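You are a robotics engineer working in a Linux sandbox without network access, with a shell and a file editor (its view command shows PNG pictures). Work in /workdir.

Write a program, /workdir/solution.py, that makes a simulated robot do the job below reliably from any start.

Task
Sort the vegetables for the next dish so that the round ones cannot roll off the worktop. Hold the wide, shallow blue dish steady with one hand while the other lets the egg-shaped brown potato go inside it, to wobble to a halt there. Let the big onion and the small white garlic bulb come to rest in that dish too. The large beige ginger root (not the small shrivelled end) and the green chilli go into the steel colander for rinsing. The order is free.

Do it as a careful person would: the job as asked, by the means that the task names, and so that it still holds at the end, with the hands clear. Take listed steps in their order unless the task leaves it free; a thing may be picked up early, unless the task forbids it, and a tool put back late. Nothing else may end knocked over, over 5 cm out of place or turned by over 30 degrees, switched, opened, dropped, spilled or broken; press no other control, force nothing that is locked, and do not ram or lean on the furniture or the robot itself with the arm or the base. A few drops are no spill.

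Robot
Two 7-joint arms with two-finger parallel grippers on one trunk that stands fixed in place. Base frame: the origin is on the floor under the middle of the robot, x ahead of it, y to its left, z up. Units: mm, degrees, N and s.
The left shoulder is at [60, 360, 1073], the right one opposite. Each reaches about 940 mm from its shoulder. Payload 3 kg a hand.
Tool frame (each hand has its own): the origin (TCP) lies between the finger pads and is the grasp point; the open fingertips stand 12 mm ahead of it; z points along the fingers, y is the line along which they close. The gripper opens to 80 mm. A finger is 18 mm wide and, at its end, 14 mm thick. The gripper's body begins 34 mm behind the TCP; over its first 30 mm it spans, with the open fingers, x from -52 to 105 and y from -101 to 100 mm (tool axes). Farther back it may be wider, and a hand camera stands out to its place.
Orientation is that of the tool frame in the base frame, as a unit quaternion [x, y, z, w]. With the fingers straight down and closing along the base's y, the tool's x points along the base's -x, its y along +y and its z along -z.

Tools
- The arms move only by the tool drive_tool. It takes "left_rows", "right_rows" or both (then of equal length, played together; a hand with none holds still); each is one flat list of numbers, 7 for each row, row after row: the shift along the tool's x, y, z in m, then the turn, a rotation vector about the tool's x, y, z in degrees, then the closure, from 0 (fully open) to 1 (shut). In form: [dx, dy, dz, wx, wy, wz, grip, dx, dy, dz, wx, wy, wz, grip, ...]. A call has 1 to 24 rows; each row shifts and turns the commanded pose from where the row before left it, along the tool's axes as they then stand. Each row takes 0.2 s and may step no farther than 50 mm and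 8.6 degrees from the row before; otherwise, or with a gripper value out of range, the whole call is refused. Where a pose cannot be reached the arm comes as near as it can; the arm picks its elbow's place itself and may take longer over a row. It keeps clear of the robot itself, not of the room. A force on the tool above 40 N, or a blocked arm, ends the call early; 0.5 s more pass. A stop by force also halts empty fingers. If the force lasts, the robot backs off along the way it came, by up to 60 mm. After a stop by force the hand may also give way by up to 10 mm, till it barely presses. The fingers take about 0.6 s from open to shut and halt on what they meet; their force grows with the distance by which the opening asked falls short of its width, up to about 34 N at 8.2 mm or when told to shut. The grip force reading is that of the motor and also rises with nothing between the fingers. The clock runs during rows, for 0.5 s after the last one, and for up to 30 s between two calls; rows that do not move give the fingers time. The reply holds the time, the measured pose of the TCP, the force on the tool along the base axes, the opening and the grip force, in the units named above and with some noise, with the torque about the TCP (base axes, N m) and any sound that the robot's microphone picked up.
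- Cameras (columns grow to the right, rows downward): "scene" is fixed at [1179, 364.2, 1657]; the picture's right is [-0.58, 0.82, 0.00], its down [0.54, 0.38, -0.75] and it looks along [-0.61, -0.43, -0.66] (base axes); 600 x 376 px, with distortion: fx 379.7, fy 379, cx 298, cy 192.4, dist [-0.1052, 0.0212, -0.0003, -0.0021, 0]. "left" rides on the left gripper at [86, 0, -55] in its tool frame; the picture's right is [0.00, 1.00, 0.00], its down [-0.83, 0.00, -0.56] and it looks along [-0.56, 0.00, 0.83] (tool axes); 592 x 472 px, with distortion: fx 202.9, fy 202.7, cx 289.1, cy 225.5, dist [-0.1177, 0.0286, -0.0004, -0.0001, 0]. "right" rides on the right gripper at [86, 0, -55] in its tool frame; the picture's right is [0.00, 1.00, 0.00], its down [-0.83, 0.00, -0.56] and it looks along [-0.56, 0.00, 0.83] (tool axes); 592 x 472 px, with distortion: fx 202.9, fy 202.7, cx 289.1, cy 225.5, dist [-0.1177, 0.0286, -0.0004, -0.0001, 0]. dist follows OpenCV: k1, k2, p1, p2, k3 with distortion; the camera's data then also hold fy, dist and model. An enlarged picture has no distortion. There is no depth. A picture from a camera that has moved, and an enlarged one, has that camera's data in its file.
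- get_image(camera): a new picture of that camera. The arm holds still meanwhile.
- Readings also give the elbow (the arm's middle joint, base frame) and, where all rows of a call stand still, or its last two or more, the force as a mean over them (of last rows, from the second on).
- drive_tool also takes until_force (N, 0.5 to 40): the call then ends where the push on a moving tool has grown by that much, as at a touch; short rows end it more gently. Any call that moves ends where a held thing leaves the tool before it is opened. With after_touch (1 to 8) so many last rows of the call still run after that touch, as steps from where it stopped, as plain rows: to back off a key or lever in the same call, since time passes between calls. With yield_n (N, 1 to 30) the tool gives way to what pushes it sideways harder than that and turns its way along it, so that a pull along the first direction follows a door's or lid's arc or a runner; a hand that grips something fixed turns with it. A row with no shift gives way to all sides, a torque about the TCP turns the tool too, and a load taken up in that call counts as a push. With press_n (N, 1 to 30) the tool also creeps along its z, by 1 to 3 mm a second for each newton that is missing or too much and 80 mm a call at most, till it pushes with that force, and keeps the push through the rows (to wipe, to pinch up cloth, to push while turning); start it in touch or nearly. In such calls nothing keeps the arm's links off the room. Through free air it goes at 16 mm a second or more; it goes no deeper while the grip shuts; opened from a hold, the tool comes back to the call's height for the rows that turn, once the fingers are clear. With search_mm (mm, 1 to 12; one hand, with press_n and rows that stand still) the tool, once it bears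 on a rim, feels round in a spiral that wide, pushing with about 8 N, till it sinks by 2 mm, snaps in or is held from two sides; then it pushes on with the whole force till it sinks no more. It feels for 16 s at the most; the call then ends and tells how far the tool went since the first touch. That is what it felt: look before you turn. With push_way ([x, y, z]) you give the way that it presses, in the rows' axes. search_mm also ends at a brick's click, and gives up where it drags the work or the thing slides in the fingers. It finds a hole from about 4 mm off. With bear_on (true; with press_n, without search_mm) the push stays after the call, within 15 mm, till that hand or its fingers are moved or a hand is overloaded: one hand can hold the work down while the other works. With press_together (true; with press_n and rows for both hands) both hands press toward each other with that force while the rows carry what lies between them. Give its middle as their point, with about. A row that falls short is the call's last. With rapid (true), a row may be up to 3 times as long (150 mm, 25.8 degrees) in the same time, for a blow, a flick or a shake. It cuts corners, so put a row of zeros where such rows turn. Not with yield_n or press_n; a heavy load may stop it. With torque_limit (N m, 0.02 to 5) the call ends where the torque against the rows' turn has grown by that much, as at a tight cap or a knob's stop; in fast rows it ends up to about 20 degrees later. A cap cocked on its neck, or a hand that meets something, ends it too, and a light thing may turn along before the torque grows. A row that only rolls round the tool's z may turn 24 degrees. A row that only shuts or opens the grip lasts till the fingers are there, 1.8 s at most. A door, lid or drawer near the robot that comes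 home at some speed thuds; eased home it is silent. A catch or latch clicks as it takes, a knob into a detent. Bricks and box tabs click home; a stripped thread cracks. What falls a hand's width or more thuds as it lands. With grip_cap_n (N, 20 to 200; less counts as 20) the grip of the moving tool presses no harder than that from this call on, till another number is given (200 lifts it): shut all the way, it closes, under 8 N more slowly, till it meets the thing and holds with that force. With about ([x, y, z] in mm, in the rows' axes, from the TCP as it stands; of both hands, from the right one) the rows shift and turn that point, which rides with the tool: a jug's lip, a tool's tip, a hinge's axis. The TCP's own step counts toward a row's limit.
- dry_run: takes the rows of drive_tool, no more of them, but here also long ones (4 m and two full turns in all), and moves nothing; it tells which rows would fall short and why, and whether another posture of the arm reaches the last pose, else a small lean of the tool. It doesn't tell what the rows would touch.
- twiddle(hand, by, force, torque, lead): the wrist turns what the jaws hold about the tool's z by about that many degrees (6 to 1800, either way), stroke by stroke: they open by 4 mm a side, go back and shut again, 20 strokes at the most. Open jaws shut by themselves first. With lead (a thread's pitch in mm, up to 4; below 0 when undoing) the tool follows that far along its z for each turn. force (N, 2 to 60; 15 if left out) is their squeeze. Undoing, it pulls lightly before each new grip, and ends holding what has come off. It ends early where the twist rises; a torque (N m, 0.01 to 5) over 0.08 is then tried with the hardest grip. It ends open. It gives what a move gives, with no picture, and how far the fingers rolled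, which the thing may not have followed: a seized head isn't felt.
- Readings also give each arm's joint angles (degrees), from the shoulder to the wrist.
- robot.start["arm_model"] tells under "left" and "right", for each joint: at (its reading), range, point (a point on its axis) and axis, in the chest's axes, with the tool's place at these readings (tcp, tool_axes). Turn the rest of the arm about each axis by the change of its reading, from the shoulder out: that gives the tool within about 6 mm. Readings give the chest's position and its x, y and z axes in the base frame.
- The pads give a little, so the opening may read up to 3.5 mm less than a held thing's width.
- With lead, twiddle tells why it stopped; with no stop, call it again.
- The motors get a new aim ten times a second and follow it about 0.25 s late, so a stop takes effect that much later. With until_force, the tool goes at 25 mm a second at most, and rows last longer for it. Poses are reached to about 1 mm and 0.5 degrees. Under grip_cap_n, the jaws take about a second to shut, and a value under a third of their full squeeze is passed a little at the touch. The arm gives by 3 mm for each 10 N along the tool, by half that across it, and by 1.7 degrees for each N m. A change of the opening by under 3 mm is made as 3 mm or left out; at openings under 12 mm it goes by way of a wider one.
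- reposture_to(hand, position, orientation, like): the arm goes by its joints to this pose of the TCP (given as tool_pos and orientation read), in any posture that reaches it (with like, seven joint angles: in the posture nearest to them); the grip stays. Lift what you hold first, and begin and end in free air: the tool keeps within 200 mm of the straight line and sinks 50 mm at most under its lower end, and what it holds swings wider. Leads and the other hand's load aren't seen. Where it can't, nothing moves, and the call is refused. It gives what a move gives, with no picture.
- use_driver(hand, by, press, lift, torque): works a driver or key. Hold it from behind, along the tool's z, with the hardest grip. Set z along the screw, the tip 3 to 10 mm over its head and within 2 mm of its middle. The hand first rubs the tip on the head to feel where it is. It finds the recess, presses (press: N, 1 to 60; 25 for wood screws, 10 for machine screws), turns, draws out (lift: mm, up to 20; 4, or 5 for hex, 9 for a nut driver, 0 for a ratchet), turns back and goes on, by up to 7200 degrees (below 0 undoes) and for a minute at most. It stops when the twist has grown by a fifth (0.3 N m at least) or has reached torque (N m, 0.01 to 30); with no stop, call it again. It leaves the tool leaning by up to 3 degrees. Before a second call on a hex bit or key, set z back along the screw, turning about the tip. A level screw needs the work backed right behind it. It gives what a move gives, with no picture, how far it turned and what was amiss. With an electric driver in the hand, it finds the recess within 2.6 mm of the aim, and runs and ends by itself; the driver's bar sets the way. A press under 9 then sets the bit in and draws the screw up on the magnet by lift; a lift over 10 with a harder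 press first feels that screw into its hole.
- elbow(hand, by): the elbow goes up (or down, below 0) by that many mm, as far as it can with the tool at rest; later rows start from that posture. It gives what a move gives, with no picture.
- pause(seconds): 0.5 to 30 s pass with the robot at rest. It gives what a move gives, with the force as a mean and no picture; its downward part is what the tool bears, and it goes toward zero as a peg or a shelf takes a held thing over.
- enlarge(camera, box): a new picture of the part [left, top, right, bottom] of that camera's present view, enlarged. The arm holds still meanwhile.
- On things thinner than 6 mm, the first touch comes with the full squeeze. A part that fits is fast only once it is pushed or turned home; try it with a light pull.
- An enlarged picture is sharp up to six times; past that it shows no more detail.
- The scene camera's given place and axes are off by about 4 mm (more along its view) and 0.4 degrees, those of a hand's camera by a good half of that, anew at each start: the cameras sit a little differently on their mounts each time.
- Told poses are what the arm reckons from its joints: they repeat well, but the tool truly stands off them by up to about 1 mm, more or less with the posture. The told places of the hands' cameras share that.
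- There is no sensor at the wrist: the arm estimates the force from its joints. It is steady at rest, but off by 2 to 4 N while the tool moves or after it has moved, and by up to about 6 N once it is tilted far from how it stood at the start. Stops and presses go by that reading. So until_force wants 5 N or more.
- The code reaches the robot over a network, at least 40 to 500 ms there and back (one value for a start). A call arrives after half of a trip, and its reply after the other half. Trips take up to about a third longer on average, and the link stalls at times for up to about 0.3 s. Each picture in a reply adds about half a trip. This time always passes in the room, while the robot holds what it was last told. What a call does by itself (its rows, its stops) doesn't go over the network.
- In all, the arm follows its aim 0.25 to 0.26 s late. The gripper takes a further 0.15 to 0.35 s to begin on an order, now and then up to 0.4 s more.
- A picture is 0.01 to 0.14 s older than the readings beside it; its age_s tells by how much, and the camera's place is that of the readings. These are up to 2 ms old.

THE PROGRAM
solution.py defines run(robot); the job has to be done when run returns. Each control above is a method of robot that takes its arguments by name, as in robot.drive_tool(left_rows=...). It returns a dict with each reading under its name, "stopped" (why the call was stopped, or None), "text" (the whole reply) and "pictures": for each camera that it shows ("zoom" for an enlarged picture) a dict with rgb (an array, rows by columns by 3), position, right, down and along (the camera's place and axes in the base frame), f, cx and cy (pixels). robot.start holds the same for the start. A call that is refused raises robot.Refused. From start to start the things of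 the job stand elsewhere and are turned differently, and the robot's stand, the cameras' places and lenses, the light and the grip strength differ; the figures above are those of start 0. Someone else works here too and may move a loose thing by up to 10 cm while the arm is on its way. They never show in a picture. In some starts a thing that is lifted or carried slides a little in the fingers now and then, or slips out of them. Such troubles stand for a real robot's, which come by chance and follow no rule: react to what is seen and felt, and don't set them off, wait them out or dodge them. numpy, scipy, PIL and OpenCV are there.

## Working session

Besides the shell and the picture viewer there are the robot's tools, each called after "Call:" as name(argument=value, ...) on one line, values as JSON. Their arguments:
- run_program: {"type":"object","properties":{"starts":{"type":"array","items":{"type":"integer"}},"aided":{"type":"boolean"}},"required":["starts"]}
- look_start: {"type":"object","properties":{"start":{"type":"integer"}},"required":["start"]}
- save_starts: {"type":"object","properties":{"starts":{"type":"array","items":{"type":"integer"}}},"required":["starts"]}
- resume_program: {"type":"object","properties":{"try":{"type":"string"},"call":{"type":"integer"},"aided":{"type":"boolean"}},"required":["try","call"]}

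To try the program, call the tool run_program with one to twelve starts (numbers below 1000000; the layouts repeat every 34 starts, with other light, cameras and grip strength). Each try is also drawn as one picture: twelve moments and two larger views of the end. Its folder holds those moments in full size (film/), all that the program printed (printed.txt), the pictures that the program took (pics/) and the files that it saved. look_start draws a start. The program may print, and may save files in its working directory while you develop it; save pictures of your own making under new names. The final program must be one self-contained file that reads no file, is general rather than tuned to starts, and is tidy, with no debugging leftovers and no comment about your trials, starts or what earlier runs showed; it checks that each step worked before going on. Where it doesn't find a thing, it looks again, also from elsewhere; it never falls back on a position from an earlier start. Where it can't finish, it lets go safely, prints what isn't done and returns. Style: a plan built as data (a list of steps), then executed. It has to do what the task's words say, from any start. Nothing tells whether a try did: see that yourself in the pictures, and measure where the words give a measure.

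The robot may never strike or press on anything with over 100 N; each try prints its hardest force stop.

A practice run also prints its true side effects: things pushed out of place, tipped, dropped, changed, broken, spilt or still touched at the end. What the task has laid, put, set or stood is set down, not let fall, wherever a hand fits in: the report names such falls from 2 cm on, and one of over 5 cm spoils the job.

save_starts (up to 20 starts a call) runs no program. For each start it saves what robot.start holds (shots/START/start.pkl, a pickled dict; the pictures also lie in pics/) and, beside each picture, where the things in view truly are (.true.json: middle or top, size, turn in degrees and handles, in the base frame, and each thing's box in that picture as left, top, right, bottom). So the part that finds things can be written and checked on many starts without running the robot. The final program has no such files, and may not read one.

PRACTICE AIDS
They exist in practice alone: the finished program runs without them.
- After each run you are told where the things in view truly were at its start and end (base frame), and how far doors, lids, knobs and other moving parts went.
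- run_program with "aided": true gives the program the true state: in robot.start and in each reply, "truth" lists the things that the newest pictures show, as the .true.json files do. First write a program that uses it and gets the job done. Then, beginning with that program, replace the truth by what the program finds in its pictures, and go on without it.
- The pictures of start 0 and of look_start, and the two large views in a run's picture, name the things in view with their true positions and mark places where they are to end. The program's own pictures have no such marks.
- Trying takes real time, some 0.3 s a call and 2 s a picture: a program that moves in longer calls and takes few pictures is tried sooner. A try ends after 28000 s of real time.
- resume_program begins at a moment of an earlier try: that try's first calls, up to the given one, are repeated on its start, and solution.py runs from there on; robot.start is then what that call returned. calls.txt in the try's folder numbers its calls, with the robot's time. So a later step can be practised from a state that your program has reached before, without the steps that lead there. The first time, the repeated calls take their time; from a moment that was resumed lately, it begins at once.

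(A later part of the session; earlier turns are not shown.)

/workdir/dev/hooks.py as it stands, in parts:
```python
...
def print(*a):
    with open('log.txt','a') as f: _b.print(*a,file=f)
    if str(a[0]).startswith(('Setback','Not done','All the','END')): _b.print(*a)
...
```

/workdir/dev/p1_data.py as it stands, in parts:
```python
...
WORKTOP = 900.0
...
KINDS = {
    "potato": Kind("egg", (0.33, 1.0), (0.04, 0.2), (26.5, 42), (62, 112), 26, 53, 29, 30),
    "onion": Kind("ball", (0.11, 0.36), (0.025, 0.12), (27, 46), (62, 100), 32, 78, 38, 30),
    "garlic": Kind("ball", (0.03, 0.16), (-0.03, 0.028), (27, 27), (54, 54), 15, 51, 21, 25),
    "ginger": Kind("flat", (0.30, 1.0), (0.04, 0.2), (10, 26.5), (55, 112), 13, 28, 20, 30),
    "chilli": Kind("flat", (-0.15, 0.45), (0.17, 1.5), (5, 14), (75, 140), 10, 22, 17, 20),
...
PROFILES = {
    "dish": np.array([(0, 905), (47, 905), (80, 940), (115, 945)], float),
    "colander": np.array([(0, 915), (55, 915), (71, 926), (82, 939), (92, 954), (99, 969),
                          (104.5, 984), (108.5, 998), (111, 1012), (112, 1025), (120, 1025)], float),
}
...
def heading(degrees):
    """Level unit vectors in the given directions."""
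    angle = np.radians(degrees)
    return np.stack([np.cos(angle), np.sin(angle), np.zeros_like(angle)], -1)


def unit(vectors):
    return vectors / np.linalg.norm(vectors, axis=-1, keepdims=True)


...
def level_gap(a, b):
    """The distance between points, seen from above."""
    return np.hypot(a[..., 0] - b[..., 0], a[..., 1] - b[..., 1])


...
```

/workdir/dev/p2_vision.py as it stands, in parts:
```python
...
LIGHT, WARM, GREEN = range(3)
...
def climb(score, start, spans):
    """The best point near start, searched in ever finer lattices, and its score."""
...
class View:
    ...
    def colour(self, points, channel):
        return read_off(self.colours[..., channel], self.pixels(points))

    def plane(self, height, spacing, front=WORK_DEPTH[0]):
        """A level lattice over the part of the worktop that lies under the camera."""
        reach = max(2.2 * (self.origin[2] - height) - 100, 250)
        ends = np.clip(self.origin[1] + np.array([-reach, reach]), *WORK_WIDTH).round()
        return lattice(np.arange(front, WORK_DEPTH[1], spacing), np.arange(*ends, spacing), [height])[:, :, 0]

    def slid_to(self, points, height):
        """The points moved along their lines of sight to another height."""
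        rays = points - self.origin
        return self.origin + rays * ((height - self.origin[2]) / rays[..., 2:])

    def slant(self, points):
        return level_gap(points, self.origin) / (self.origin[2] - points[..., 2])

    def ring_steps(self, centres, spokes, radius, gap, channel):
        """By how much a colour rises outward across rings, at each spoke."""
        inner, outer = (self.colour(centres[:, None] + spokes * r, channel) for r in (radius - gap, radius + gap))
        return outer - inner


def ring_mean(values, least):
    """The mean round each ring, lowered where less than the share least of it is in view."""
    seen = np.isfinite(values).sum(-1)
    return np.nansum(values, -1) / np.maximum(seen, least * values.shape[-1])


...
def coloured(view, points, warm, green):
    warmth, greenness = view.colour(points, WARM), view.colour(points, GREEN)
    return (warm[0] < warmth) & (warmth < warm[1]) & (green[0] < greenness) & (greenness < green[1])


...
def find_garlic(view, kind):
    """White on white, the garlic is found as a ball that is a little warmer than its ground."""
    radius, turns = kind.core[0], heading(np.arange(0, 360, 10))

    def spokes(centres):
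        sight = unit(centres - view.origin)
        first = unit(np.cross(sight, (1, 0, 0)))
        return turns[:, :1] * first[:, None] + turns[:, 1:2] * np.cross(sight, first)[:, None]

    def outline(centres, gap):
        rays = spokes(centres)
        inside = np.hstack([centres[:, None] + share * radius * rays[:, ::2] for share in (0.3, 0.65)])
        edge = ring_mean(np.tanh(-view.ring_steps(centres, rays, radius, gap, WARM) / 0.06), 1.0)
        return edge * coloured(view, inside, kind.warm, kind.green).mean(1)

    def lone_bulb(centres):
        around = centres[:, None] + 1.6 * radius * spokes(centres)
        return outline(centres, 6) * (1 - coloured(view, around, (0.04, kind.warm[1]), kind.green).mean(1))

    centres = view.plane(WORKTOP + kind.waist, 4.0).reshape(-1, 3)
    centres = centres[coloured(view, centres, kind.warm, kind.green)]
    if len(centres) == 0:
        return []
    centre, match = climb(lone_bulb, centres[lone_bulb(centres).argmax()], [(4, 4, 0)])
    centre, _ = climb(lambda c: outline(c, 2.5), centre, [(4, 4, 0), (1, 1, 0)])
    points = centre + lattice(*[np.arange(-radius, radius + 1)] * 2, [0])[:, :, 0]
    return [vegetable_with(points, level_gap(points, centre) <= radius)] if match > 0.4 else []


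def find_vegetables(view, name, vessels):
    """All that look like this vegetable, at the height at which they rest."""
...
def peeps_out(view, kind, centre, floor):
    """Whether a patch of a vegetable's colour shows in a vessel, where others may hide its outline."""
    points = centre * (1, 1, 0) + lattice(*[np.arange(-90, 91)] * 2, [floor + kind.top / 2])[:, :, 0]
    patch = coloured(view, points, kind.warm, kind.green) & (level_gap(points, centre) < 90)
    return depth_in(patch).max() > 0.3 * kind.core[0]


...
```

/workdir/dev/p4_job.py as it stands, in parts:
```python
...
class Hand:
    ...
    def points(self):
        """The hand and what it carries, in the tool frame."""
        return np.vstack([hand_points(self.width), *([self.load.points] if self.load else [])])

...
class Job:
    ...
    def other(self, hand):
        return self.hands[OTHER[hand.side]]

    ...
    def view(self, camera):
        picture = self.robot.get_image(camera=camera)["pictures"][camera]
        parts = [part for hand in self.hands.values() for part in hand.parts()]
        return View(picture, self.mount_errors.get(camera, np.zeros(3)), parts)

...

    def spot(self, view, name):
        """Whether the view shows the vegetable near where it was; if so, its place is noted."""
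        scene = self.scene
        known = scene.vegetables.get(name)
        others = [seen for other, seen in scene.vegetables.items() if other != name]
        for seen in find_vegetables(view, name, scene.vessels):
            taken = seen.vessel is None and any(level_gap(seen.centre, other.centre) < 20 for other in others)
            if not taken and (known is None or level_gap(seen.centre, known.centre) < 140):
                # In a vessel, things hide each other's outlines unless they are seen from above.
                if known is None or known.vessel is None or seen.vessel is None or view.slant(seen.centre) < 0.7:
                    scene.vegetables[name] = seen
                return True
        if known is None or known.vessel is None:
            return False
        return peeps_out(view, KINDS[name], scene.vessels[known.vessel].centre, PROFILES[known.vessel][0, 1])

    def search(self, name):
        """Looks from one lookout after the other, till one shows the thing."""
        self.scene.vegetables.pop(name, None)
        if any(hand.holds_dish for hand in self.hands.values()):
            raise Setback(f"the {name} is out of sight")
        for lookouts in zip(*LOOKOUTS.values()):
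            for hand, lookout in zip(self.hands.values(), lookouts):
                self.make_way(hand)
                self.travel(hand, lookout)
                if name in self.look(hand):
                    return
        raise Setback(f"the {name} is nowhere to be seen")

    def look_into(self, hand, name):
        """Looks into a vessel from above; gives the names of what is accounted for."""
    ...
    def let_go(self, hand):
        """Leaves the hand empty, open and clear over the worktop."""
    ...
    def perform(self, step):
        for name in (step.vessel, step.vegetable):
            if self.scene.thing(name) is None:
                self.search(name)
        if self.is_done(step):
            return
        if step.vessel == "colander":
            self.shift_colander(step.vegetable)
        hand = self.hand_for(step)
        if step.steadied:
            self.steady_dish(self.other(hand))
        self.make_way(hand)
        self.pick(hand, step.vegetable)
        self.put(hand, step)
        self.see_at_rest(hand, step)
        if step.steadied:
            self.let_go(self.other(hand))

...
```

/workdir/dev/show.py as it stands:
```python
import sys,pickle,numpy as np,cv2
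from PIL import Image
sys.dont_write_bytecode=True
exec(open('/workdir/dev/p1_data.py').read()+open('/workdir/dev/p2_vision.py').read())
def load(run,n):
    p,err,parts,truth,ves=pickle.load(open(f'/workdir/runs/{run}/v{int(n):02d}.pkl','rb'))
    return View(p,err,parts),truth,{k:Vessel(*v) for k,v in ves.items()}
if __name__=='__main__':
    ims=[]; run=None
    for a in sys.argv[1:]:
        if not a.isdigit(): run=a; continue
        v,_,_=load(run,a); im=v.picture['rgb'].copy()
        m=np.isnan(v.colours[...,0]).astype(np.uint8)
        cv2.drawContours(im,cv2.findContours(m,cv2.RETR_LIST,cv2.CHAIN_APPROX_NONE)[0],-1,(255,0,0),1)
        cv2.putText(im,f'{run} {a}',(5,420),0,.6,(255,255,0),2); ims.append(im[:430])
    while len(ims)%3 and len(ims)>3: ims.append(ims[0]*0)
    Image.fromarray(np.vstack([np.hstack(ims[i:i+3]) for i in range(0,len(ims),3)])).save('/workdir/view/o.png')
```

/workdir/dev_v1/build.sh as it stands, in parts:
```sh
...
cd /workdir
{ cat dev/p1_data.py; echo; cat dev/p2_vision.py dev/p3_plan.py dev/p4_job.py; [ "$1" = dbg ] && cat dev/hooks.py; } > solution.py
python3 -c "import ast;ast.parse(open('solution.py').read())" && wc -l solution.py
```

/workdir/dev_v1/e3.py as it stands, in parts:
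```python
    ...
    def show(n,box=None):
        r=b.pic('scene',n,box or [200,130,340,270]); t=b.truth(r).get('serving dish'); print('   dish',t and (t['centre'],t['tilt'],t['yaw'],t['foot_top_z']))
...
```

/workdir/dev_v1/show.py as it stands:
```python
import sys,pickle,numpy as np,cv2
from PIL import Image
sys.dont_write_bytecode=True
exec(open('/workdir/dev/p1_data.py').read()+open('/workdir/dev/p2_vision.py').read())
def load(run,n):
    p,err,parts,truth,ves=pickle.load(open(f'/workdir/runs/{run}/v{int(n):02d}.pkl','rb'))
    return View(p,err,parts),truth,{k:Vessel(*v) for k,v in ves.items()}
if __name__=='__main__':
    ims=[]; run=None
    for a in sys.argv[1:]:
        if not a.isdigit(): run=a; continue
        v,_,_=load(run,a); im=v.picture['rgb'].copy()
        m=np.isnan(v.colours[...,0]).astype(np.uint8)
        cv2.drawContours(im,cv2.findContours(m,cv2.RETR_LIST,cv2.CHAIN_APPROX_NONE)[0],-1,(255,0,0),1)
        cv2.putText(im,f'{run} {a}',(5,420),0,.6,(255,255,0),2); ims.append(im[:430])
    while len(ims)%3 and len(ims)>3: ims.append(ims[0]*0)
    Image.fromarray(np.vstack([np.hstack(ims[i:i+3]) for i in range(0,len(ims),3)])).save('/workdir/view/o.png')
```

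View /workdir/view/o.png

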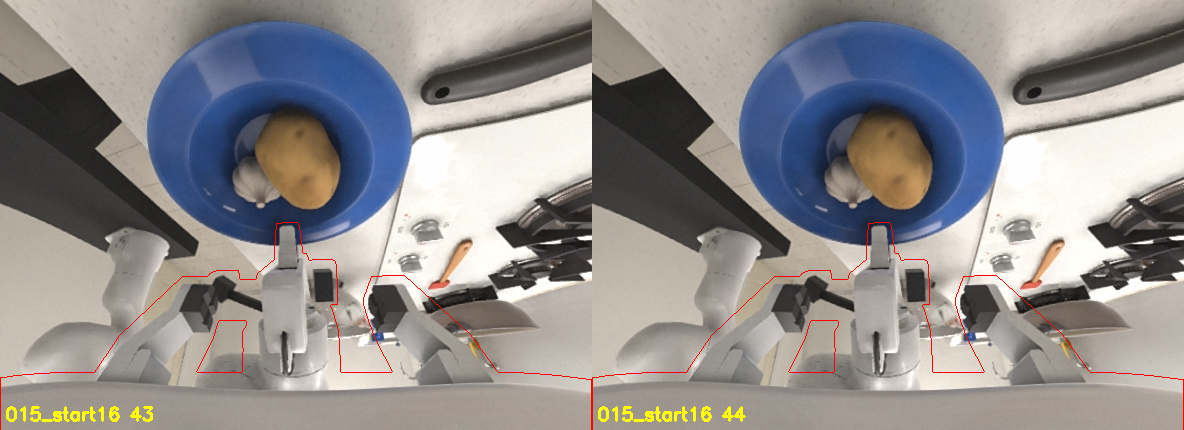

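```bash
cd /workdir && cat > dev/t_garlic.py <<'EOF'
import sys,glob,os; sys.path.insert(0,'/workdir/dev')
exec(open('/workdir/dev/show.py').read().split("if __name__")[0])
np.set_printoptions(precision=1,suppress=True,linewidth=200)
def cands(view, kind):
    radius, turns = kind.core[0], heading(np.arange(0, 360, 10))
    def spokes(centres):
        sight = unit(centres - view.origin)
        first = unit(np.cross(sight, (1, 0, 0)))
        return turns[:, :1] * first[:, None] + turns[:, 1:2] * np.cross(sight, first)[:, None]
    def outline(centres, gap):
        rays = spokes(centres)
        inside = np.hstack([centres[:, None] + share * radius * rays[:, ::2] for share in (0.3, 0.65)])
        edge = ring_mean(np.tanh(-view.ring_steps(centres, rays, radius, gap, WARM) / 0.06), 1.0)
        return edge * coloured(view, inside, kind.warm, kind.green).mean(1)
    def lone_bulb(centres):
        around = centres[:, None] + 1.6 * radius * spokes(centres)
        return outline(centres, 6) * (1 - coloured(view, around, (0.04, kind.warm[1]), kind.green).mean(1))
    centres = view.plane(WORKTOP + kind.waist, 4.0).reshape(-1, 3)
    centres = centres[coloured(view, centres, kind.warm, kind.green)]
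    out=[]
    if len(centres)==0: return out
    sc=lone_bulb(centres)
    for _ in range(3):
        if len(centres)==0: break
        c,m=climb(lone_bulb, centres[sc.argmax()], [(4, 4, 0)])
        c2,m2=climb(lambda c: outline(c, 2.5), c, [(4, 4, 0), (1, 1, 0)])
        out.append((c2,m,m2))
        keep=level_gap(centres,c)>50; centres,sc=centres[keep],sc[keep]
    return out
rows=[]
files=sorted(glob.glob('/workdir/runs/01[3-5]*/v*.pkl'))
for f in files:
    run=f.split('/')[-2]; n=int(os.path.basename(f)[1:-4])
    try: view,tr,ves=load(run,n)
    except Exception as e: continue
    if view.origin[2]>1500: continue
    t=tr.get('garlic bulb'); 
    for c,m,m2 in cands(view,KINDS['garlic']):
        if m<0.25 or view.slant(c)>1.35: continue
        d=999 if t is None else level_gap(view.slid_to(c,t['centre'][2]-8),np.array(t['centre']))
        incol='colander' in ves and level_gap(view.slid_to(c,1025),ves['colander'].centre)<112
        if incol: continue
        indish='dish' in ves and level_gap(view.slid_to(c,945),ves['dish'].centre)<107
        rows.append((run,n,c,m,m2,d,indish,view.slant(c)))
pickle.dump(rows,open('/tmp/garlic_rows.pkl','wb'))
for lab,sel in (('true, worktop',lambda r:r[5]<20 and not r[6]),('true, dish',lambda r:r[5]<20 and r[6])):
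    m=np.array([r[3] for r in rows if sel(r)]); print(lab,len(m),np.percentile(m,[0,1,5,10,25,50,90])*100)
print('false:')
for r in rows:
    if r[5]>=20 and r[3]>0.3: print(r[0],r[1],r[2],'%.2f %.2f d%.0f'%(r[3],r[4],r[5]),r[6],'%.2f'%r[7])
EOF
time python3 dev/t_garlic.py
```

```text
true, worktop 83 [43.2 49.3 67.8 80.1 82.1 86.4 90.8]
true, dish 174 [ 25.1  26.4  33.8  39.   45.9  65.9 100. ]
false:
013_start10 7 [480.  99. 915.] 0.31 0.21 d216 False 0.63
013_start10 14 [480.   98.8 915. ] 0.31 0.21 d216 False 0.63
013_start10 17 [481.   76.5 915. ] 0.31 0.26 d212 False 0.80
013_start10 22 [ 488.5 -126.5  915. ] 0.37 0.41 d123 False 0.56
013_start10 23 [ 486.  -127.2  915. ] 0.37 0.40 d126 False 0.57
013_start10 26 [481.2  99.5 915. ] 0.35 0.24 d246 False 0.63
013_start10 28 [476.8 248.  915. ] 0.31 0.23 d379 False 0.22
013_start11 1 [533. 166. 915.] 0.34 0.21 d272 False 0.36
013_start11 7 [531. 166. 915.] 0.38 0.25 d274 False 0.37
013_start11 12 [ 532.5 -367.   915. ] 0.52 0.36 d579 False 1.32
013_start11 12 [ 532.8 -434.   915. ] 0.34 0.22 d638 False 1.25
013_start11 13 [ 532.2 -258.   915. ] 0.53 0.30 d487 False 1.20
013_start11 13 [ 506.2 -348.2  915. ] 0.32 0.33 d576 False 1.09
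013_start11 15 [529. 167. 915.] 0.31 0.21 d276 False 0.37
013_start11 21 [533.8 173.  915. ] 0.34 0.22 d272 False 0.35
013_start11 30 [537. -96. 915.] 0.31 0.27 d136 False 0.55
013_start11 34 [533. 181. 915.] 0.33 0.24 d273 False 0.33
013_start11 35 [528.8 380.  915. ] 0.30 0.24 d457 False 0.62
013_start11 37 [529.8   4.8 915. ] 0.41 0.33 d148 False 0.71
013_start11 39 [537.8 -12.  915. ] 0.48 0.40 d134 False 0.77
013_start11 48 [664.8 -87.8 915. ] 0.31 0.33 d21 True 0.81
013_start11 51 [447.  -80.2 915. ] 0.33 0.32 d218 False 0.96
013_start11 51 [610.8  79.8 915. ] 0.31 0.29 d165 False 0.57
013_start12 1 [533. 183. 915.] 0.36 0.23 d95 False 0.32
013_start12 7 [531.2 179.  915. ] 0.33 0.20 d93 False 0.33
013_start12 10 [ 529.2 -309.5  915. ] 0.33 0.23 d424 False 0.53
013_start12 11 [ 529.2 -203.5  915. ] 0.36 0.27 d322 False 1.07
013_start12 12 [ 500.  -343.5  915. ] 0.35 0.33 d465 False 0.94
013_start12 14 [533.2 179.  915. ] 0.32 0.23 d91 False 0.33
013_start12 16 [533.5 181.  915. ] 0.35 0.23 d93 False 0.32
013_start12 19 [861.2  11.5 915. ] 0.35 0.24 d284 False 1.16
013_start12 24 [609.2  64.  915. ] 0.32 0.30 d96 False 0.66
013_start12 31 [533.8 177.5 915. ] 0.33 0.22 d272 False 0.33
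013_start12 34 [820.   -9.5 915. ] 0.30 0.23 d163 False 1.28
013_start12 38 [460.   62.2 915. ] 0.34 0.29 d229 False 0.96
013_start12 38 [533.8 -58.  915. ] 0.33 0.38 d121 False 0.70
013_start12 39 [456.5  61.5 915. ] 0.34 0.36 d231 False 0.97
013_start12 39 [533.5 -56.8 915. ] 0.33 0.39 d121 False 0.70
013_start12 41 [554.  377.2 915. ] 0.33 0.20 d452 False 1.26
013_start12 46 [448.8 -79.2 915. ] 0.32 0.30 d203 False 0.94
013_start12 46 [470.2  21.5 915. ] 0.30 0.32 d201 False 0.88
013_start12 47 [532.8 184.  915. ] 0.34 0.24 d280 False 0.32
013_start12 49 [448.2 -77.8 915. ] 0.33 0.32 d204 False 0.94
013_start12 49 [469.5  23.5 915. ] 0.30 0.30 d202 False 0.88
013_start13 2 [ 577.2 -727.   915. ] 0.33 0.29 d1046 False 1.17
013_start13 5 [ 578.2 -760.   915. ] 0.35 0.26 d1078 False 1.27
013_start13 8 [ 579.8 -340.   915. ] 0.37 0.27 d670 False 0.66
013_start13 9 [ 578.8 -338.   915. ] 0.39 0.29 d668 False 0.67
013_start13 10 [ 582.  -195.5  915. ] 0.48 0.34 d529 False 1.26
013_start13 15 [ 578.5 -335.2  915. ] 0.33 0.25 d666 False 0.67
013_start13 16 [ 578.2 -338.8  915. ] 0.37 0.29 d669 False 0.66
013_start13 17 [580.  217.2 915. ] 0.32 0.31 d173 False 0.62
013_start13 18 [581.5 228.  915. ] 0.42 0.27 d166 False 0.91
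013_start13 21 [ 577.2 -728.8  915. ] 0.31 0.29 d697 False 1.17
013_start13 24 [581.5 -24.2 915. ] 0.36 0.38 d105 False 0.50
013_start13 25 [590.  -52.2 915. ] 0.31 0.32 d101 False 0.47
013_start13 28 [577.  363.8 915. ] 0.32 0.21 d406 False 0.27
013_start13 33 [559.5 -35.2 915. ] 0.38 0.36 d122 False 0.68
013_start13 33 [463.  -20.8 915. ] 0.36 0.32 d215 False 1.03
013_start13 34 [559. -35. 915.] 0.39 0.37 d123 False 0.68
013_start13 34 [462.8 -21.  915. ] 0.35 0.32 d216 False 1.03
013_start13 36 [577.8 258.8 915. ] 0.35 0.25 d304 False 1.26
013_start13 37 [586.5  35.  915. ] 0.32 0.31 d120 False 0.60
013_start13 38 [588.  35. 915.] 0.32 0.27 d119 False 0.72
013_start13 39 [ 578.5 -734.   915. ] 0.34 0.31 d702 False 1.19
013_start13 41 [468.2 -60.  915. ] 0.30 0.32 d214 False 1.03
013_start13 42 [586.2 -79.2 915. ] 0.36 0.37 d108 False 0.42
013_start13 42 [587.2  63.8 915. ] 0.31 0.34 d139 False 0.55
013_start14 12 [ 478.5 -341.2  915. ] 0.31 0.26 d565 False 0.77
013_start14 18 [476.  234.8 915. ] 0.32 0.26 d102 False 0.24
013_start14 20 [497.2 -71.5 915. ] 0.32 0.27 d108 False 0.73
013_start14 27 [482.8 264.8 915. ] 0.34 0.32 d354 False 1.00
013_start14 27 [480.8 399.5 915. ] 0.31 0.29 d478 False 0.69
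013_start14 28 [487.5 372.8 915. ] 0.32 0.25 d452 False 1.12
013_start14 29 [754.   21.5 915. ] 0.32 0.29 d161 False 0.80
013_start14 29 [566.5  70.2 915. ] 0.30 0.29 d136 False 1.09
013_start14 29 [786.  -18.2 915. ] 0.33 0.24 d173 False 1.26
013_start14 33 [448.   68.2 915. ] 0.33 0.34 d201 False 0.93
013_start14 34 [447.  72. 915.] 0.32 0.35 d204 False 0.94
013_start14 35 [480.2  89.  915. ] 0.32 0.24 d198 False 0.88
013_start14 35 [443. 187. 915.] 0.33 0.35 d295 False 0.90
013_start14 36 [481.8 189.8 915. ] 0.50 0.48 d278 False 1.00
013_start14 36 [481.2 233.5 915. ] 0.43 0.40 d316 False 1.02
013_start14 36 [479.5 306.2 915. ] 0.32 0.24 d381 False 1.18
013_start14 37 [479.2  45.5 915. ] 0.35 0.34 d164 False 0.59
013_start14 37 [490.  -72.8 915. ] 0.31 0.25 d119 False 0.51
013_start14 38 [491.  -71.5 915. ] 0.41 0.28 d117 False 0.57
013_start14 38 [478.8  34.8 915. ] 0.42 0.33 d158 False 0.64
013_start14 39 [487.  -89.2 915. ] 0.36 0.34 d123 False 0.57
013_start14 40 [489.2 -89.2 915. ] 0.37 0.38 d121 False 0.56
013_start14 40 [600.2 -78.8 915. ] 0.36 0.27 d20 True 0.24
013_start14 41 [480.   42.2 915. ] 0.32 0.26 d161 False 0.70
013_start14 42 [481.5 104.  915. ] 0.30 0.22 d211 False 0.61
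013_start14 44 [480.  41. 915.] 0.31 0.27 d160 False 0.70
013_start15 1 [534.  187.8 915. ] 0.34 0.26 d128 False 0.32
013_start15 12 [ 535.2 -222.   915. ] 0.50 0.37 d493 False 1.25
013_start15 14 [533.5 186.2 915. ] 0.35 0.26 d129 False 0.32
013_start15 16 [ 530. -116.  915.] 0.31 0.24 d393 False 1.00
013_start15 18 [ 473. -395.  915.] 0.41 0.29 d677 False 1.13
013_start15 20 [534.5 186.  915. ] 0.30 0.23 d129 False 0.32
013_start15 24 [527.  184.2 915. ] 0.33 0.29 d135 False 0.62
013_start15 24 [527.5 287.  915. ] 0.31 0.23 d116 False 0.34
013_start15 26 [547.8 -20.  915. ] 0.33 0.32 d105 False 0.73
013_start15 32 [534.5 188.2 915. ] 0.32 0.25 d235 False 0.32
013_start15 35 [542.2  42.8 915. ] 0.50 0.44 d123 False 0.76
013_start15 39 [546.2 -44.  915. ] 0.30 0.32 d116 False 0.49
013_start15 41 [475. 408. 915.] 0.38 0.27 d467 False 1.16
013_start15 41 [531.  340.2 915. ] 0.37 0.29 d386 False 1.13
013_start15 42 [527. 441. 915.] 0.41 0.35 d481 False 1.25
013_start8 1 [533.  178.5 915. ] 0.33 0.21 d258 False 0.33
013_start8 2 [ 535.8 -270.   915. ] 0.31 0.23 d512 False 0.35
013_start8 7 [531.2 178.5 915. ] 0.32 0.19 d260 False 0.33
013_start8 8 [ 531.  -226.8  915. ] 0.33 0.26 d478 False 0.74
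013_start8 9 [ 536.2 -229.2  915. ] 0.33 0.19 d477 False 0.72
013_start8 10 [ 529.5 -247.5  915. ] 0.37 0.26 d494 False 1.20
013_start8 14 [533.2 176.8 915. ] 0.31 0.21 d258 False 0.33
013_start8 17 [533.  183.2 915. ] 0.33 0.23 d258 False 0.32
013_start8 18 [ 531.5 -269.5  915. ] 0.30 0.23 d514 False 0.36
013_start8 19 [532.8 -72.8 915. ] 0.31 0.28 d356 False 0.55
013_start8 23 [535.5  35.8 915. ] 0.36 0.35 d99 False 0.25
013_start8 24 [522.8 -33.5 915. ] 0.40 0.32 d113 False 0.74
013_start8 25 [ 534.8 -265.8  915. ] 0.30 0.26 d275 False 0.36
013_start8 26 [444.   50.8 915. ] 0.31 0.32 d193 False 0.92
013_start8 26 [616.2 130.5 915. ] 0.30 0.25 d140 False 0.56
013_start8 27 [442.   51.2 915. ] 0.32 0.33 d195 False 0.93
013_start8 28 [534.2 -31.  915. ] 0.38 0.39 d103 False 0.59
013_start8 30 [532.5 177.  915. ] 0.30 0.21 d219 False 0.33
013_start8 31 [529.8 333.  915. ] 0.33 0.23 d373 False 0.91
013_start8 37 [460.2  99.8 915. ] 0.32 0.29 d205 False 0.97
013_start8 38 [461.   99.5 915. ] 0.31 0.28 d204 False 0.97
013_start8 41 [445.2  52.2 915. ] 0.39 0.46 d196 False 0.89
013_start8 42 [462.   50.2 915. ] 0.41 0.45 d179 False 0.92
013_start8 42 [535.5  61.2 915. ] 0.36 0.33 d125 False 0.52
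013_start8 43 [442.8 -68.2 915. ] 0.34 0.32 d191 False 0.88
013_start8 44 [442.  -68.2 915. ] 0.34 0.31 d192 False 0.88
013_start8 45 [441.8  42.2 915. ] 0.39 0.32 d196 False 0.90
013_start8 45 [441.  -57.2 915. ] 0.34 0.33 d191 False 0.90
013_start9 3 [ 463. -282.  915.] 0.43 0.39 d515 False 0.98
013_start9 4 [ 581.  -250.2  915. ] 0.37 0.27 d439 False 0.89
013_start9 4 [ 531. -305.  915.] 0.36 0.32 d506 False 1.07
013_start9 4 [ 581.5 -338.2  915. ] 0.31 0.30 d521 False 0.65
013_start9 13 [ 508.8 -245.   915. ] 0.35 0.30 d461 False 1.11
013_start9 14 [ 581.2 -265.5  915. ] 0.43 0.30 d452 False 1.29
013_start9 15 [ 472.5 -434.   915. ] 0.44 0.41 d649 False 1.13
013_start9 15 [ 504.5 -337.   915. ] 0.45 0.33 d548 False 1.28
013_start9 21 [580.2 169.5 915. ] 0.39 0.25 d141 False 0.60
013_start9 22 [627.5  43.  915. ] 0.33 0.29 d89 False 1.16
013_start9 32 [576.8 252.8 915. ] 0.32 0.22 d336 False 0.28
013_start9 37 [583.2 -62.2 915. ] 0.38 0.35 d122 False 0.67
013_start9 37 [477. -39. 915.] 0.32 0.32 d226 False 1.05
013_start9 38 [583.5 -60.8 915. ] 0.39 0.38 d122 False 0.67
013_start9 38 [477.5 -43.8 915. ] 0.33 0.29 d225 False 1.06
013_start9 53 [ 663.8 -517.2  915. ] 0.35 0.19 d446 False 1.30
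013_start9 56 [574.  -19.2 915. ] 0.33 0.18 d146 False 0.65
013_start9 56 [473.2 143.2 915. ] 0.34 0.24 d314 False 0.28
013_start9 58 [ 467.  -356.5  915. ] 0.36 0.39 d385 False 1.04
013_start9 62 [484.  -80.5 915. ] 0.34 0.37 d219 False 1.11
014_start16 1 [482.2 104.  915. ] 0.31 0.24 d222 False 0.61
014_start16 4 [ 479.8 -328.   915. ] 0.34 0.23 d595 False 0.48
014_start16 6 [ 480.5 -221.   915. ] 0.52 0.40 d496 False 1.15
014_start16 8 [ 451.  -347.5  915. ] 0.39 0.38 d625 False 0.95
014_start16 101 [481.2 101.2 915. ] 0.30 0.23 d205 False 0.61
014_start16 102 [ 715.8 -354.8  915. ] 0.31 0.28 d315 False 0.31
014_start16 13 [ 483.  -265.2  915. ] 0.33 0.23 d534 False 1.23
014_start16 144 [482.   41.5 915. ] 0.33 0.26 d155 False 0.69
014_start16 37 [482. 104. 915.] 0.35 0.26 d222 False 0.61
014_start16 57 [482.  103.2 915. ] 0.31 0.21 d223 False 0.61
014_start16 62 [480.  -78.5 915. ] 0.36 0.27 d99 False 0.53
014_start16 63 [497.2 -69.8 915. ] 0.34 0.28 d106 False 0.72
014_start16 65 [487.  -87.8 915. ] 0.36 0.34 d123 False 0.57
014_start16 66 [488.  -87.2 915. ] 0.37 0.34 d121 False 0.56
014_start16 66 [586.8  85.2 915. ] 0.33 0.30 d139 False 0.44
014_start16 73 [480.2 304.2 915. ] 0.48 0.39 d388 False 1.07
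014_start16 73 [480.2 413.8 915. ] 0.34 0.31 d486 False 0.63
014_start16 74 [486.    2.5 915. ] 0.42 0.37 d129 False 1.34
014_start16 75 [584.5 -76.  915. ] 0.45 0.42 d23 True 1.13
014_start16 75 [487.5   2.2 915. ] 0.43 0.34 d127 False 1.34
014_start16 77 [482.8 252.5 915. ] 0.44 0.34 d337 False 1.06
014_start16 78 [483.8   4.8 915. ] 0.46 0.35 d129 False 1.19
014_start16 78 [499.5  51.2 915. ] 0.34 0.42 d143 False 1.24
014_start16 78 [799.2 -50.5 915. ] 0.31 0.29 d182 False 0.80
014_start16 80 [ 490.8 -106.   915. ] 0.32 0.38 d123 False 0.67
014_start16 81 [ 491.2 -107.2  915. ] 0.32 0.39 d123 False 0.67
014_start16 82 [480.8  40.8 915. ] 0.32 0.26 d156 False 0.70
014_start17 1 [482.5 100.  915. ] 0.30 0.24 d289 False 0.61
014_start17 1 [480.2 265.  915. ] 0.32 0.25 d177 False 0.41
014_start17 2 [ 744.5 -118.8  915. ] 0.34 0.24 d476 False 0.80
014_start17 17 [ 475.  -339.8  915. ] 0.34 0.26 d705 False 0.80
014_start17 22 [481.2 206.8 915. ] 0.35 0.26 d208 False 0.73
014_start17 24 [583.5  88.8 915. ] 0.32 0.24 d96 False 0.80
014_start17 25 [497.2 -67.8 915. ] 0.35 0.29 d104 False 0.68
014_start17 27 [491.2 -89.8 915. ] 0.32 0.34 d117 False 0.53
014_start17 28 [494.  -89.8 915. ] 0.34 0.34 d114 False 0.52
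014_start17 29 [493.  -89.5 915. ] 0.34 0.33 d115 False 0.53
014_start17 37 [488.5   5.2 915. ] 0.51 0.49 d135 False 1.08
014_start17 38 [485.2   3.  915. ] 0.53 0.50 d136 False 1.10
014_start17 39 [467.  156.8 915. ] 0.34 0.30 d259 False 0.99
014_start17 39 [482.8  58.5 915. ] 0.34 0.25 d174 False 1.02
014_start17 40 [504.2 159.5 915. ] 0.31 0.18 d243 False 1.15
014_start17 42 [444.2  17.2 915. ] 0.33 0.40 d178 False 0.88
014_start17 43 [492.2 -90.8 915. ] 0.36 0.36 d117 False 0.55
014_start17 43 [585.   84.5 915. ] 0.33 0.29 d147 False 0.44
014_start17 44 [491.2 -91.2 915. ] 0.36 0.35 d118 False 0.55
014_start17 44 [582.5  83.5 915. ] 0.34 0.29 d146 False 0.44
014_start17 45 [480.5  37.2 915. ] 0.31 0.26 d159 False 0.69
014_start18 8 [ 479.  -350.5  915. ] 0.55 0.45 d735 False 1.08
014_start18 17 [ 458.5 -318.5  915. ] 0.38 0.32 d715 False 1.32
014_start18 24 [540.5 -40.8 915. ] 0.32 0.39 d91 False 0.42
014_start18 27 [534.5 -70.2 915. ] 0.33 0.38 d116 False 0.53
014_start18 28 [534.5 -70.2 915. ] 0.33 0.38 d116 False 0.53
014_start18 33 [536.  185.5 915. ] 0.30 0.18 d244 False 0.32
014_start18 35 [530.8 375.5 915. ] 0.41 0.26 d432 False 1.09
014_start18 35 [530. 487. 915.] 0.35 0.27 d532 False 0.57
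014_start18 36 [525.5  19.8 915. ] 0.59 0.51 d129 False 1.26
014_start18 37 [526.   20.5 915. ] 0.60 0.53 d128 False 1.25
014_start18 46 [610.5 103.8 915. ] 0.34 0.30 d139 False 0.57
014_start18 46 [468.   36.5 915. ] 0.32 0.28 d187 False 0.88
014_start19 1 [480.5 101.  915. ] 0.37 0.27 d123 False 0.61
014_start19 6 [ 475.5 -252.2  915. ] 0.31 0.26 d414 False 0.67
014_start19 10 [479.8 101.5 915. ] 0.31 0.23 d124 False 0.61
014_start19 13 [ 481.5 -196.   915. ] 0.49 0.32 d358 False 1.15
014_start19 13 [ 465.5 -293.2  915. ] 0.43 0.40 d454 False 1.00
014_start19 19 [479.8 100.8 915. ] 0.31 0.23 d124 False 0.62
014_start19 23 [479.  222.8 915. ] 0.32 0.17 d144 False 0.52
014_start19 23 [480.2 111.  915. ] 0.32 0.26 d121 False 0.75
014_start19 27 [489.5 -85.8 915. ] 0.35 0.34 d120 False 0.54
014_start19 28 [490.  -86.2 915. ] 0.37 0.34 d120 False 0.54
014_start19 35 [478.5 188.  915. ] 0.38 0.32 d272 False 0.59
014_start19 38 [480.  157.5 915. ] 0.35 0.28 d268 False 0.89
014_start19 39 [477.5 282.  915. ] 0.33 0.32 d376 False 0.95
015_start16 1 [482.2 104.  915. ] 0.31 0.24 d222 False 0.61
015_start16 4 [ 480.  -328.8  915. ] 0.33 0.23 d595 False 0.47
015_start16 6 [ 484.  -222.8  915. ] 0.50 0.35 d496 False 1.11
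015_start16 13 [ 483.5 -267.5  915. ] 0.32 0.21 d536 False 1.24
015_start16 17 [480.2  99.8 915. ] 0.30 0.23 d226 False 0.62
015_start16 32 [497.5 -70.8 915. ] 0.33 0.29 d107 False 0.73
015_start16 34 [490.  -87.5 915. ] 0.37 0.36 d120 False 0.56
015_start16 34 [582.2  83.8 915. ] 0.30 0.26 d139 False 0.44
015_start16 35 [488.8 -89.2 915. ] 0.37 0.37 d122 False 0.57
015_start16 35 [574.   82.5 915. ] 0.34 0.30 d139 False 0.45
015_start16 41 [481. 267. 915.] 0.33 0.29 d357 False 0.81
015_start16 42 [480.  297.2 915. ] 0.45 0.30 d386 False 1.02
015_start16 42 [477.5 406.8 915. ] 0.36 0.27 d484 False 0.59
015_start16 43 [491.8   3.  915. ] 0.63 0.51 d130 False 1.17
015_start16 44 [491.8   3.2 915. ] 0.62 0.54 d130 False 1.17
015_start16 46 [482.5 248.  915. ] 0.44 0.34 d339 False 1.07
015_start16 47 [478.5 -45.  915. ] 0.60 0.60 d127 False 0.98
015_start16 47 [481.5  41.  915. ] 0.47 0.49 d158 False 0.96
015_start16 47 [478. -89. 915.] 0.34 0.42 d129 False 1.09
015_start16 49 [499.8  39.  915. ] 0.66 0.54 d142 False 1.08
015_start16 49 [584.5  97.2 915. ] 0.34 0.28 d154 False 0.87
015_start16 51 [503.   30.2 915. ] 0.43 0.34 d135 False 1.15
015_start16 52 [565.8  81.  915. ] 0.30 0.26 d146 False 0.60
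015_start16 57 [482.  250.5 915. ] 0.37 0.40 d343 False 1.04
015_start16 59 [445.  21. 915.] 0.36 0.41 d180 False 0.89
015_start16 60 [490.8 -89.8 915. ] 0.37 0.37 d122 False 0.56
015_start16 61 [487.5 -89.5 915. ] 0.37 0.36 d125 False 0.57
015_start16 62 [481.   41.2 915. ] 0.32 0.27 d162 False 0.69
015_start9 4 [ 462. -279.  915.] 0.44 0.39 d513 False 0.99
015_start9 6 [ 579.  -250.2  915. ] 0.37 0.26 d440 False 0.90
015_start9 6 [ 530.  -304.5  915. ] 0.36 0.34 d506 False 1.07
015_start9 13 [ 580.2 -172.2  915. ] 0.37 0.34 d366 False 0.88
015_start9 25 [579.8 169.  915. ] 0.42 0.28 d142 False 0.60
015_start9 30 [594.5 -84.  915. ] 0.32 0.34 d130 False 0.46
015_start9 31 [595.8 -82.  915. ] 0.33 0.31 d128 False 0.45
015_start9 38 [576. 252. 915.] 0.31 0.23 d336 False 0.28
015_start9 42 [584.2 422.  915. ] 0.49 0.35 d498 False 1.34
015_start9 50 [ 441.  -352.5  915. ] 0.36 0.29 d395 False 0.99
real	0m48.402s
user	0m45.290s
sys	0m3.011s
```

```bash
cd /workdir && python3 - <<'EOF'
import re
s=open('dev/t_garlic.py').read()
s=s.replace("out.append((c2,m,m2))","""rays=spokes(c2[None]); e=np.nan_to_num(np.tanh(-view.ring_steps(c2[None], rays, radius, 5, WARM) / 0.06))[0]
        q=ndimage.uniform_filter1d(e,12,mode='wrap').min()
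        lum=view.colour(c2+1.6*radius*rays[0],LIGHT); out.append((c2,m,(m2,q,np.nanpercentile(lum,15))))""")
s=s.split("for lab,sel")[0].replace("01[3-5]*","01[1-5]*")
open('dev/t_garlic.py','w').write(s)
EOF
python3 dev/t_garlic.py 2>&1 | tail -3; python3 - <<'EOF'
import pickle,numpy as np
np.set_printoptions(precision=2,suppress=True,linewidth=200)
rows=pickle.load(open('/tmp/garlic_rows.pkl','rb'))
for lab,sel in (('true, worktop',lambda r:r[5]<20 and not r[6]),('true, dish',lambda r:r[5]<20 and r[6]),('false, worktop',lambda r:20<=r[5] and not r[6] and r[3]>0.4),('false, dish',lambda r:r[5]>=20 and r[6])):
    m=np.array([(r[3],*r[4],r[7]) for r in rows if sel(r)]); print(lab,len(m)); 
    for k,n in enumerate(('match','fine','quad','lum','slant')): print('  ',n,np.nanpercentile(m[:,k],[0,1,5,10,25,50,75,90,99,100]))
print([(r[0],r[1],round(r[3],2),round(r[4][1],2),round(r[7],2)) for r in rows if r[5]<20 and not r[6] and r[3]<0.7])
print([(r[0],r[1],round(r[3],2),round(r[5])) for r in rows if r[5]>=20 and r[6]])
EOF
```

```text
true, worktop 162
   match [0.37 0.45 0.54 0.71 0.82 0.86 0.89 0.91 0.94 0.94]
   fine [0.28 0.38 0.55 0.61 0.67 0.74 0.78 0.82 0.88 0.9 ]
   quad [-0.49 -0.28  0.    0.19  0.7   0.79  0.83  0.87  0.9   0.91]
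   lum [-0.95 -0.94 -0.87 -0.81 -0.46 -0.23 -0.14 -0.11 -0.05 -0.04]
   slant [0.09 0.09 0.15 0.19 0.34 0.52 0.68 0.85 1.34 1.35]
true, dish 209
   match [0.25 0.27 0.34 0.39 0.47 0.69 1.   1.   1.   1.  ]
   fine [0.23 0.25 0.34 0.38 0.49 0.61 0.95 1.   1.   1.  ]
   quad [-0.81 -0.74 -0.63 -0.54 -0.26  0.04  1.    1.    1.    1.  ]
   lum [-1.61 -1.6  -1.5  -1.46 -1.36 -1.25 -1.2  -1.14 -0.96 -0.85]
   slant [0.02 0.11 0.13 0.15 0.2  0.37 0.89 1.01 1.21 1.26]
false, worktop 61
   match [0.4  0.4  0.41 0.41 0.42 0.45 0.5  0.6  0.65 0.66]
   fine [0.25 0.25 0.28 0.29 0.33 0.36 0.41 0.51 0.56 0.6 ]
   quad [-0.08 -0.05 -0.02  0.    0.02  0.08  0.18  0.34  0.43  0.45]
   lum [-1.79 -1.75 -1.71 -1.67 -1.58 -1.49 -1.35 -0.89 -0.35 -0.3 ]
   slant [0.57 0.59 0.71 0.87 1.   1.13 1.24 1.29 1.34 1.35]
false, dish 7
   match [0.28 0.28 0.28 0.29 0.3  0.33 0.4  0.51 0.6  0.61]
   fine [0.21 0.21 0.21 0.21 0.24 0.33 0.37 0.48 0.56 0.57]
   quad [-0.48 -0.46 -0.38 -0.28 -0.11 -0.03 -0.01  0.03  0.08  0.08]
   lum [-1.42 -1.42 -1.41 -1.39 -1.34 -1.23 -1.19 -1.15 -1.14 -1.14]
   slant [0.21 0.21 0.22 0.22 0.23 0.81 1.14 1.18 1.22 1.23]
[('011_start2', 16, np.float64(0.63), np.float32(0.19), np.float64(1.1)), ('011_start2', 21, np.float64(0.54), np.float32(0.09), np.float64(0.72)), ('011_start2', 22, np.float64(0.54), np.float32(0.06), np.float64(0.72)), ('011_start3', 107, np.float64(0.61), np.float32(-0.27), np.float64(0.69)), ('011_start3', 123, np.float64(0.6), np.float32(-0.31), np.float64(0.7)), ('011_start3', 139, np.float64(0.61), np.float32(-0.26), np.float64(0.69)), ('011_start3', 155, np.float64(0.62), np.float32(-0.27), np.float64(0.7)), ('011_start3', 171, np.float64(0.63), np.float32(-0.19), np.float64(0.69)), ('011_start3', 21, np.float64(0.53), np.float32(0.0), np.float64(0.72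)), ('011_start3', 23, np.float64(0.46), np.float32(0.0), np.float64(1.08)), ('012_start5', 20, np.float64(0.37), np.float32(0.09), np.float64(1.1)), ('013_start11', 25, np.float64(0.43), np.float32(-0.49), np.float64(0.85)), ('013_start12', 2, np.float64(0.51), np.float32(0.0), np.float64(1.35)), ('013_start12', 20, np.float64(0.51), np.float32(0.0), np.float64(1.06)), ('014_start16', 37, np.float64(0.67), np.float32(0.49), np.float64(0.15)), ('014_start18', 23, np.float64(0.54), np.float32(-0.21), np.float64(0.85))]
[('012_start3', 45, np.float64(0.61), 23), ('012_start6', 47, np.float64(0.33), 34), ('013_start11', 48, np.float64(0.31), 21), ('013_start14', 40, np.float64(0.36), 20), ('013_start14', 41, np.float64(0.29), 24), ('013_start14', 44, np.float64(0.28), 26), ('014_start16', 75, np.float64(0.45), 23)]
```

```bash
cd /workdir && python3 - <<'EOF'
p='dev/p2_vision.py'; s=open(p).read()
old='''        around = centres[:, None] + 1.6 * radius * spokes(centres)
        return outline(centres, 6) * (1 - coloured(view, around, (0.04, kind.warm[1]), kind.green).mean(1))
'''
new='''        around = centres[:, None] + 1.6 * radius * spokes(centres)
        alike = coloured(view, around, (0.04, kind.warm[1]), kind.green)
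        off_worktop = (view.colour(around, LIGHT) < -1.1) & (abs(view.colour(around, WARM)) < 0.3)
        return outline(centres, 6) * np.maximum(1 - (alike + 3 * off_worktop).mean(1), 0)
'''
assert old in s; s=s.replace(old,new); open(p,'w').write(s)
p='dev/p4_job.py'; s=open(p).read()
old=s[s.index("    def spot(self"):s.index("    def search(self")]
new='''    def spot(self, view, name):
        """Whether the view shows the vegetable near where it was; if so, its place is noted."""
        scene = self.scene
        known, found = scene.vegetables.get(name), find_vegetables(view, name, scene.vessels)
        if known and known.vessel:
            # In a vessel, things hide each other's outlines unless they are seen from above.
            for seen in found:
                if seen.vessel == known.vessel and view.slant(seen.centre) < 0.7:
                    scene.vegetables[name] = seen
                    return True
            return peeps_out(view, KINDS[name], scene.vessels[known.vessel].centre, PROFILES[known.vessel][0, 1])
        others = [seen for other, seen in scene.vegetables.items() if other != name]
        for seen in found:
            taken = seen.vessel is None and any(level_gap(seen.centre, other.centre) < 20 for other in others)
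            if not taken and (known is None or level_gap(seen.centre, known.centre) < 140):
                scene.vegetables[name] = seen
                return True
        return False

'''
s=s.replace(old,new)
old='''        if step.steadied:
            self.let_go(self.other(hand))
'''
new='''        if step.steadied:
            self.let_go(self.other(hand))
            self.look_into(self.other(hand), step.vessel)
'''
assert old in s; s=s.replace(old,new)
open(p,'w').write(s)
EOF
cat > dev/t_garlic2.py <<'EOF'
import sys,glob,os; sys.path.insert(0,'/workdir/dev')
exec(open('/workdir/dev/show.py').read().split("if __name__")[0])
old={(r[0],r[1]):r for r in pickle.load(open('/tmp/garlic_rows.pkl','rb')) if r[5]<20 and r[3]>0.4}
ok=0;lost=[];false=[];gain=0
for f in sorted(glob.glob('/workdir/runs/01[1-5]*/v*.pkl')):
    run=f.split('/')[-2]; n=int(os.path.basename(f)[1:-4])
    try: view,tr,ves=load(run,n)
    except Exception as e: continue
    if view.origin[2]>1500: continue
    t=tr.get('garlic bulb'); hit=False
    for s in find_vegetables(view,'garlic',ves):
        d=999 if t is None else level_gap(view.slid_to(s.centre,t['centre'][2]-8),np.array(t['centre']))
        if d<20: hit=True
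        else: false.append((run,n,s.centre.round().tolist(),s.vessel,round(d),round(view.slant(s.centre),2)))
    ok+=hit
    if not hit and (run,n) in old: lost.append((run,n,bool(old[run,n][6]),round(old[run,n][3],2)))
print(ok,len(old)); print('lost',lost); print('false',false)
EOF
python3 dev/t_garlic2.py | sed 's/np.float64//g'
```

```text
340 347
lost [('013_start13', 40, True, (0.4)), ('013_start9', 47, True, (0.43)), ('013_start9', 62, True, (0.4)), ('014_start16', 144, True, (0.4)), ('014_start16', 74, True, (0.45)), ('014_start16', 80, True, (0.42)), ('014_start16', 82, True, (0.41)), ('015_start9', 48, True, (0.44))]
false [('011_start3', 18, [789.0, -12.0, 915.0], None, 146, (1.35)), ('012_start3', 45, [612.0, -102.0, 948.0], 'dish', 23, (1.23)), ('012_start6', 28, [712.0, 49.0, 959.0], 'dish', 180, (-5.53)), ('014_start16', 74, [596.0, -54.0, 935.0], 'dish', 22, (1.11))]
```

```bash
cd /workdir && python3 - <<'EOF'
p='dev/p2_vision.py'; s=open(p).read()
old=s[s.index("    def lone_bulb("):s.index("    centres = view.plane(WORKTOP + kind.waist, 4.0)")]
new='''    def lone_bulb(centres):
        """Over 1 for a bulb on the light worktop, or for one that is partly hidden in the blue dish."""
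        around = centres[:, None] + 1.6 * radius * spokes(centres)
        warmth, alike = view.colour(around, WARM), coloured(view, around, (0.04, kind.warm[1]), kind.green)
        dark = (view.colour(around, LIGHT) < -1.1) & (abs(warmth) < 0.3)
        demand = np.where((warmth < -0.3).mean(1) > 0.4, 0.25, 0.45)
        return outline(centres, 6) * np.maximum(1 - (alike + 3 * dark).mean(1), 0) / demand

'''
s=s.replace(old,new).replace("if match > 0.4 else []","if match > 1 else []")
old="return level_gap(points, self.origin) / (self.origin[2] - points[..., 2])"
assert old in s
s=s.replace(old,"return level_gap(points, self.origin) / np.maximum(self.origin[2] - points[..., 2], 1)")
open(p,'w').write(s)
EOF
python3 dev/t_garlic2.py | sed 's/np.float64//g'
```

```text
368 347
lost [('011_start2', 21, False, (0.54)), ('011_start2', 22, False, (0.54)), ('013_start11', 25, False, (0.43)), ('014_start16', 74, True, (0.45))]
false [('012_start3', 45, [612.0, -102.0, 948.0], 'dish', 23, (1.23)), ('012_start5', 37, [500.0, -90.0, 915.0], None, 175, (0.55)), ('012_start6', 47, [719.0, -96.0, 920.0], 'dish', 34, (1.15)), ('013_start11', 48, [660.0, -111.0, 945.0], 'dish', 21, (0.81)), ('013_start14', 40, [601.0, -74.0, 935.0], 'dish', 20, (0.24)), ('013_start8', 24, [533.0, -29.0, 915.0], None, 104, (0.63)), ('014_start16', 74, [596.0, -54.0, 935.0], 'dish', 22, (1.11))]
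```

```bash
cd /workdir && sed -i 's/(warmth < -0.3).mean(1) > 0.4, 0.25, 0.45/(warmth < -0.3).mean(1) > 0.5, 0.25, 0.45/' dev/p2_vision.py && python3 dev/t_garlic2.py | sed 's/np.float64//g'; python3 dev/show.py 013_start14 40 011_start2 21 013_start11 25
```

```text
367 347
lost [('011_start2', 21, False, (0.54)), ('011_start2', 22, False, (0.54)), ('013_start11', 25, False, (0.43)), ('014_start16', 74, True, (0.45))]
false [('012_start3', 45, [612.0, -102.0, 948.0], 'dish', 23, (1.23)), ('012_start6', 47, [719.0, -96.0, 920.0], 'dish', 34, (1.15)), ('013_start11', 48, [660.0, -111.0, 945.0], 'dish', 21, (0.81)), ('013_start14', 40, [601.0, -74.0, 935.0], 'dish', 20, (0.24)), ('013_start14', 44, [597.0, -76.0, 939.0], 'dish', 25, (0.22)), ('014_start16', 74, [596.0, -54.0, 935.0], 'dish', 22, (1.11))]
```

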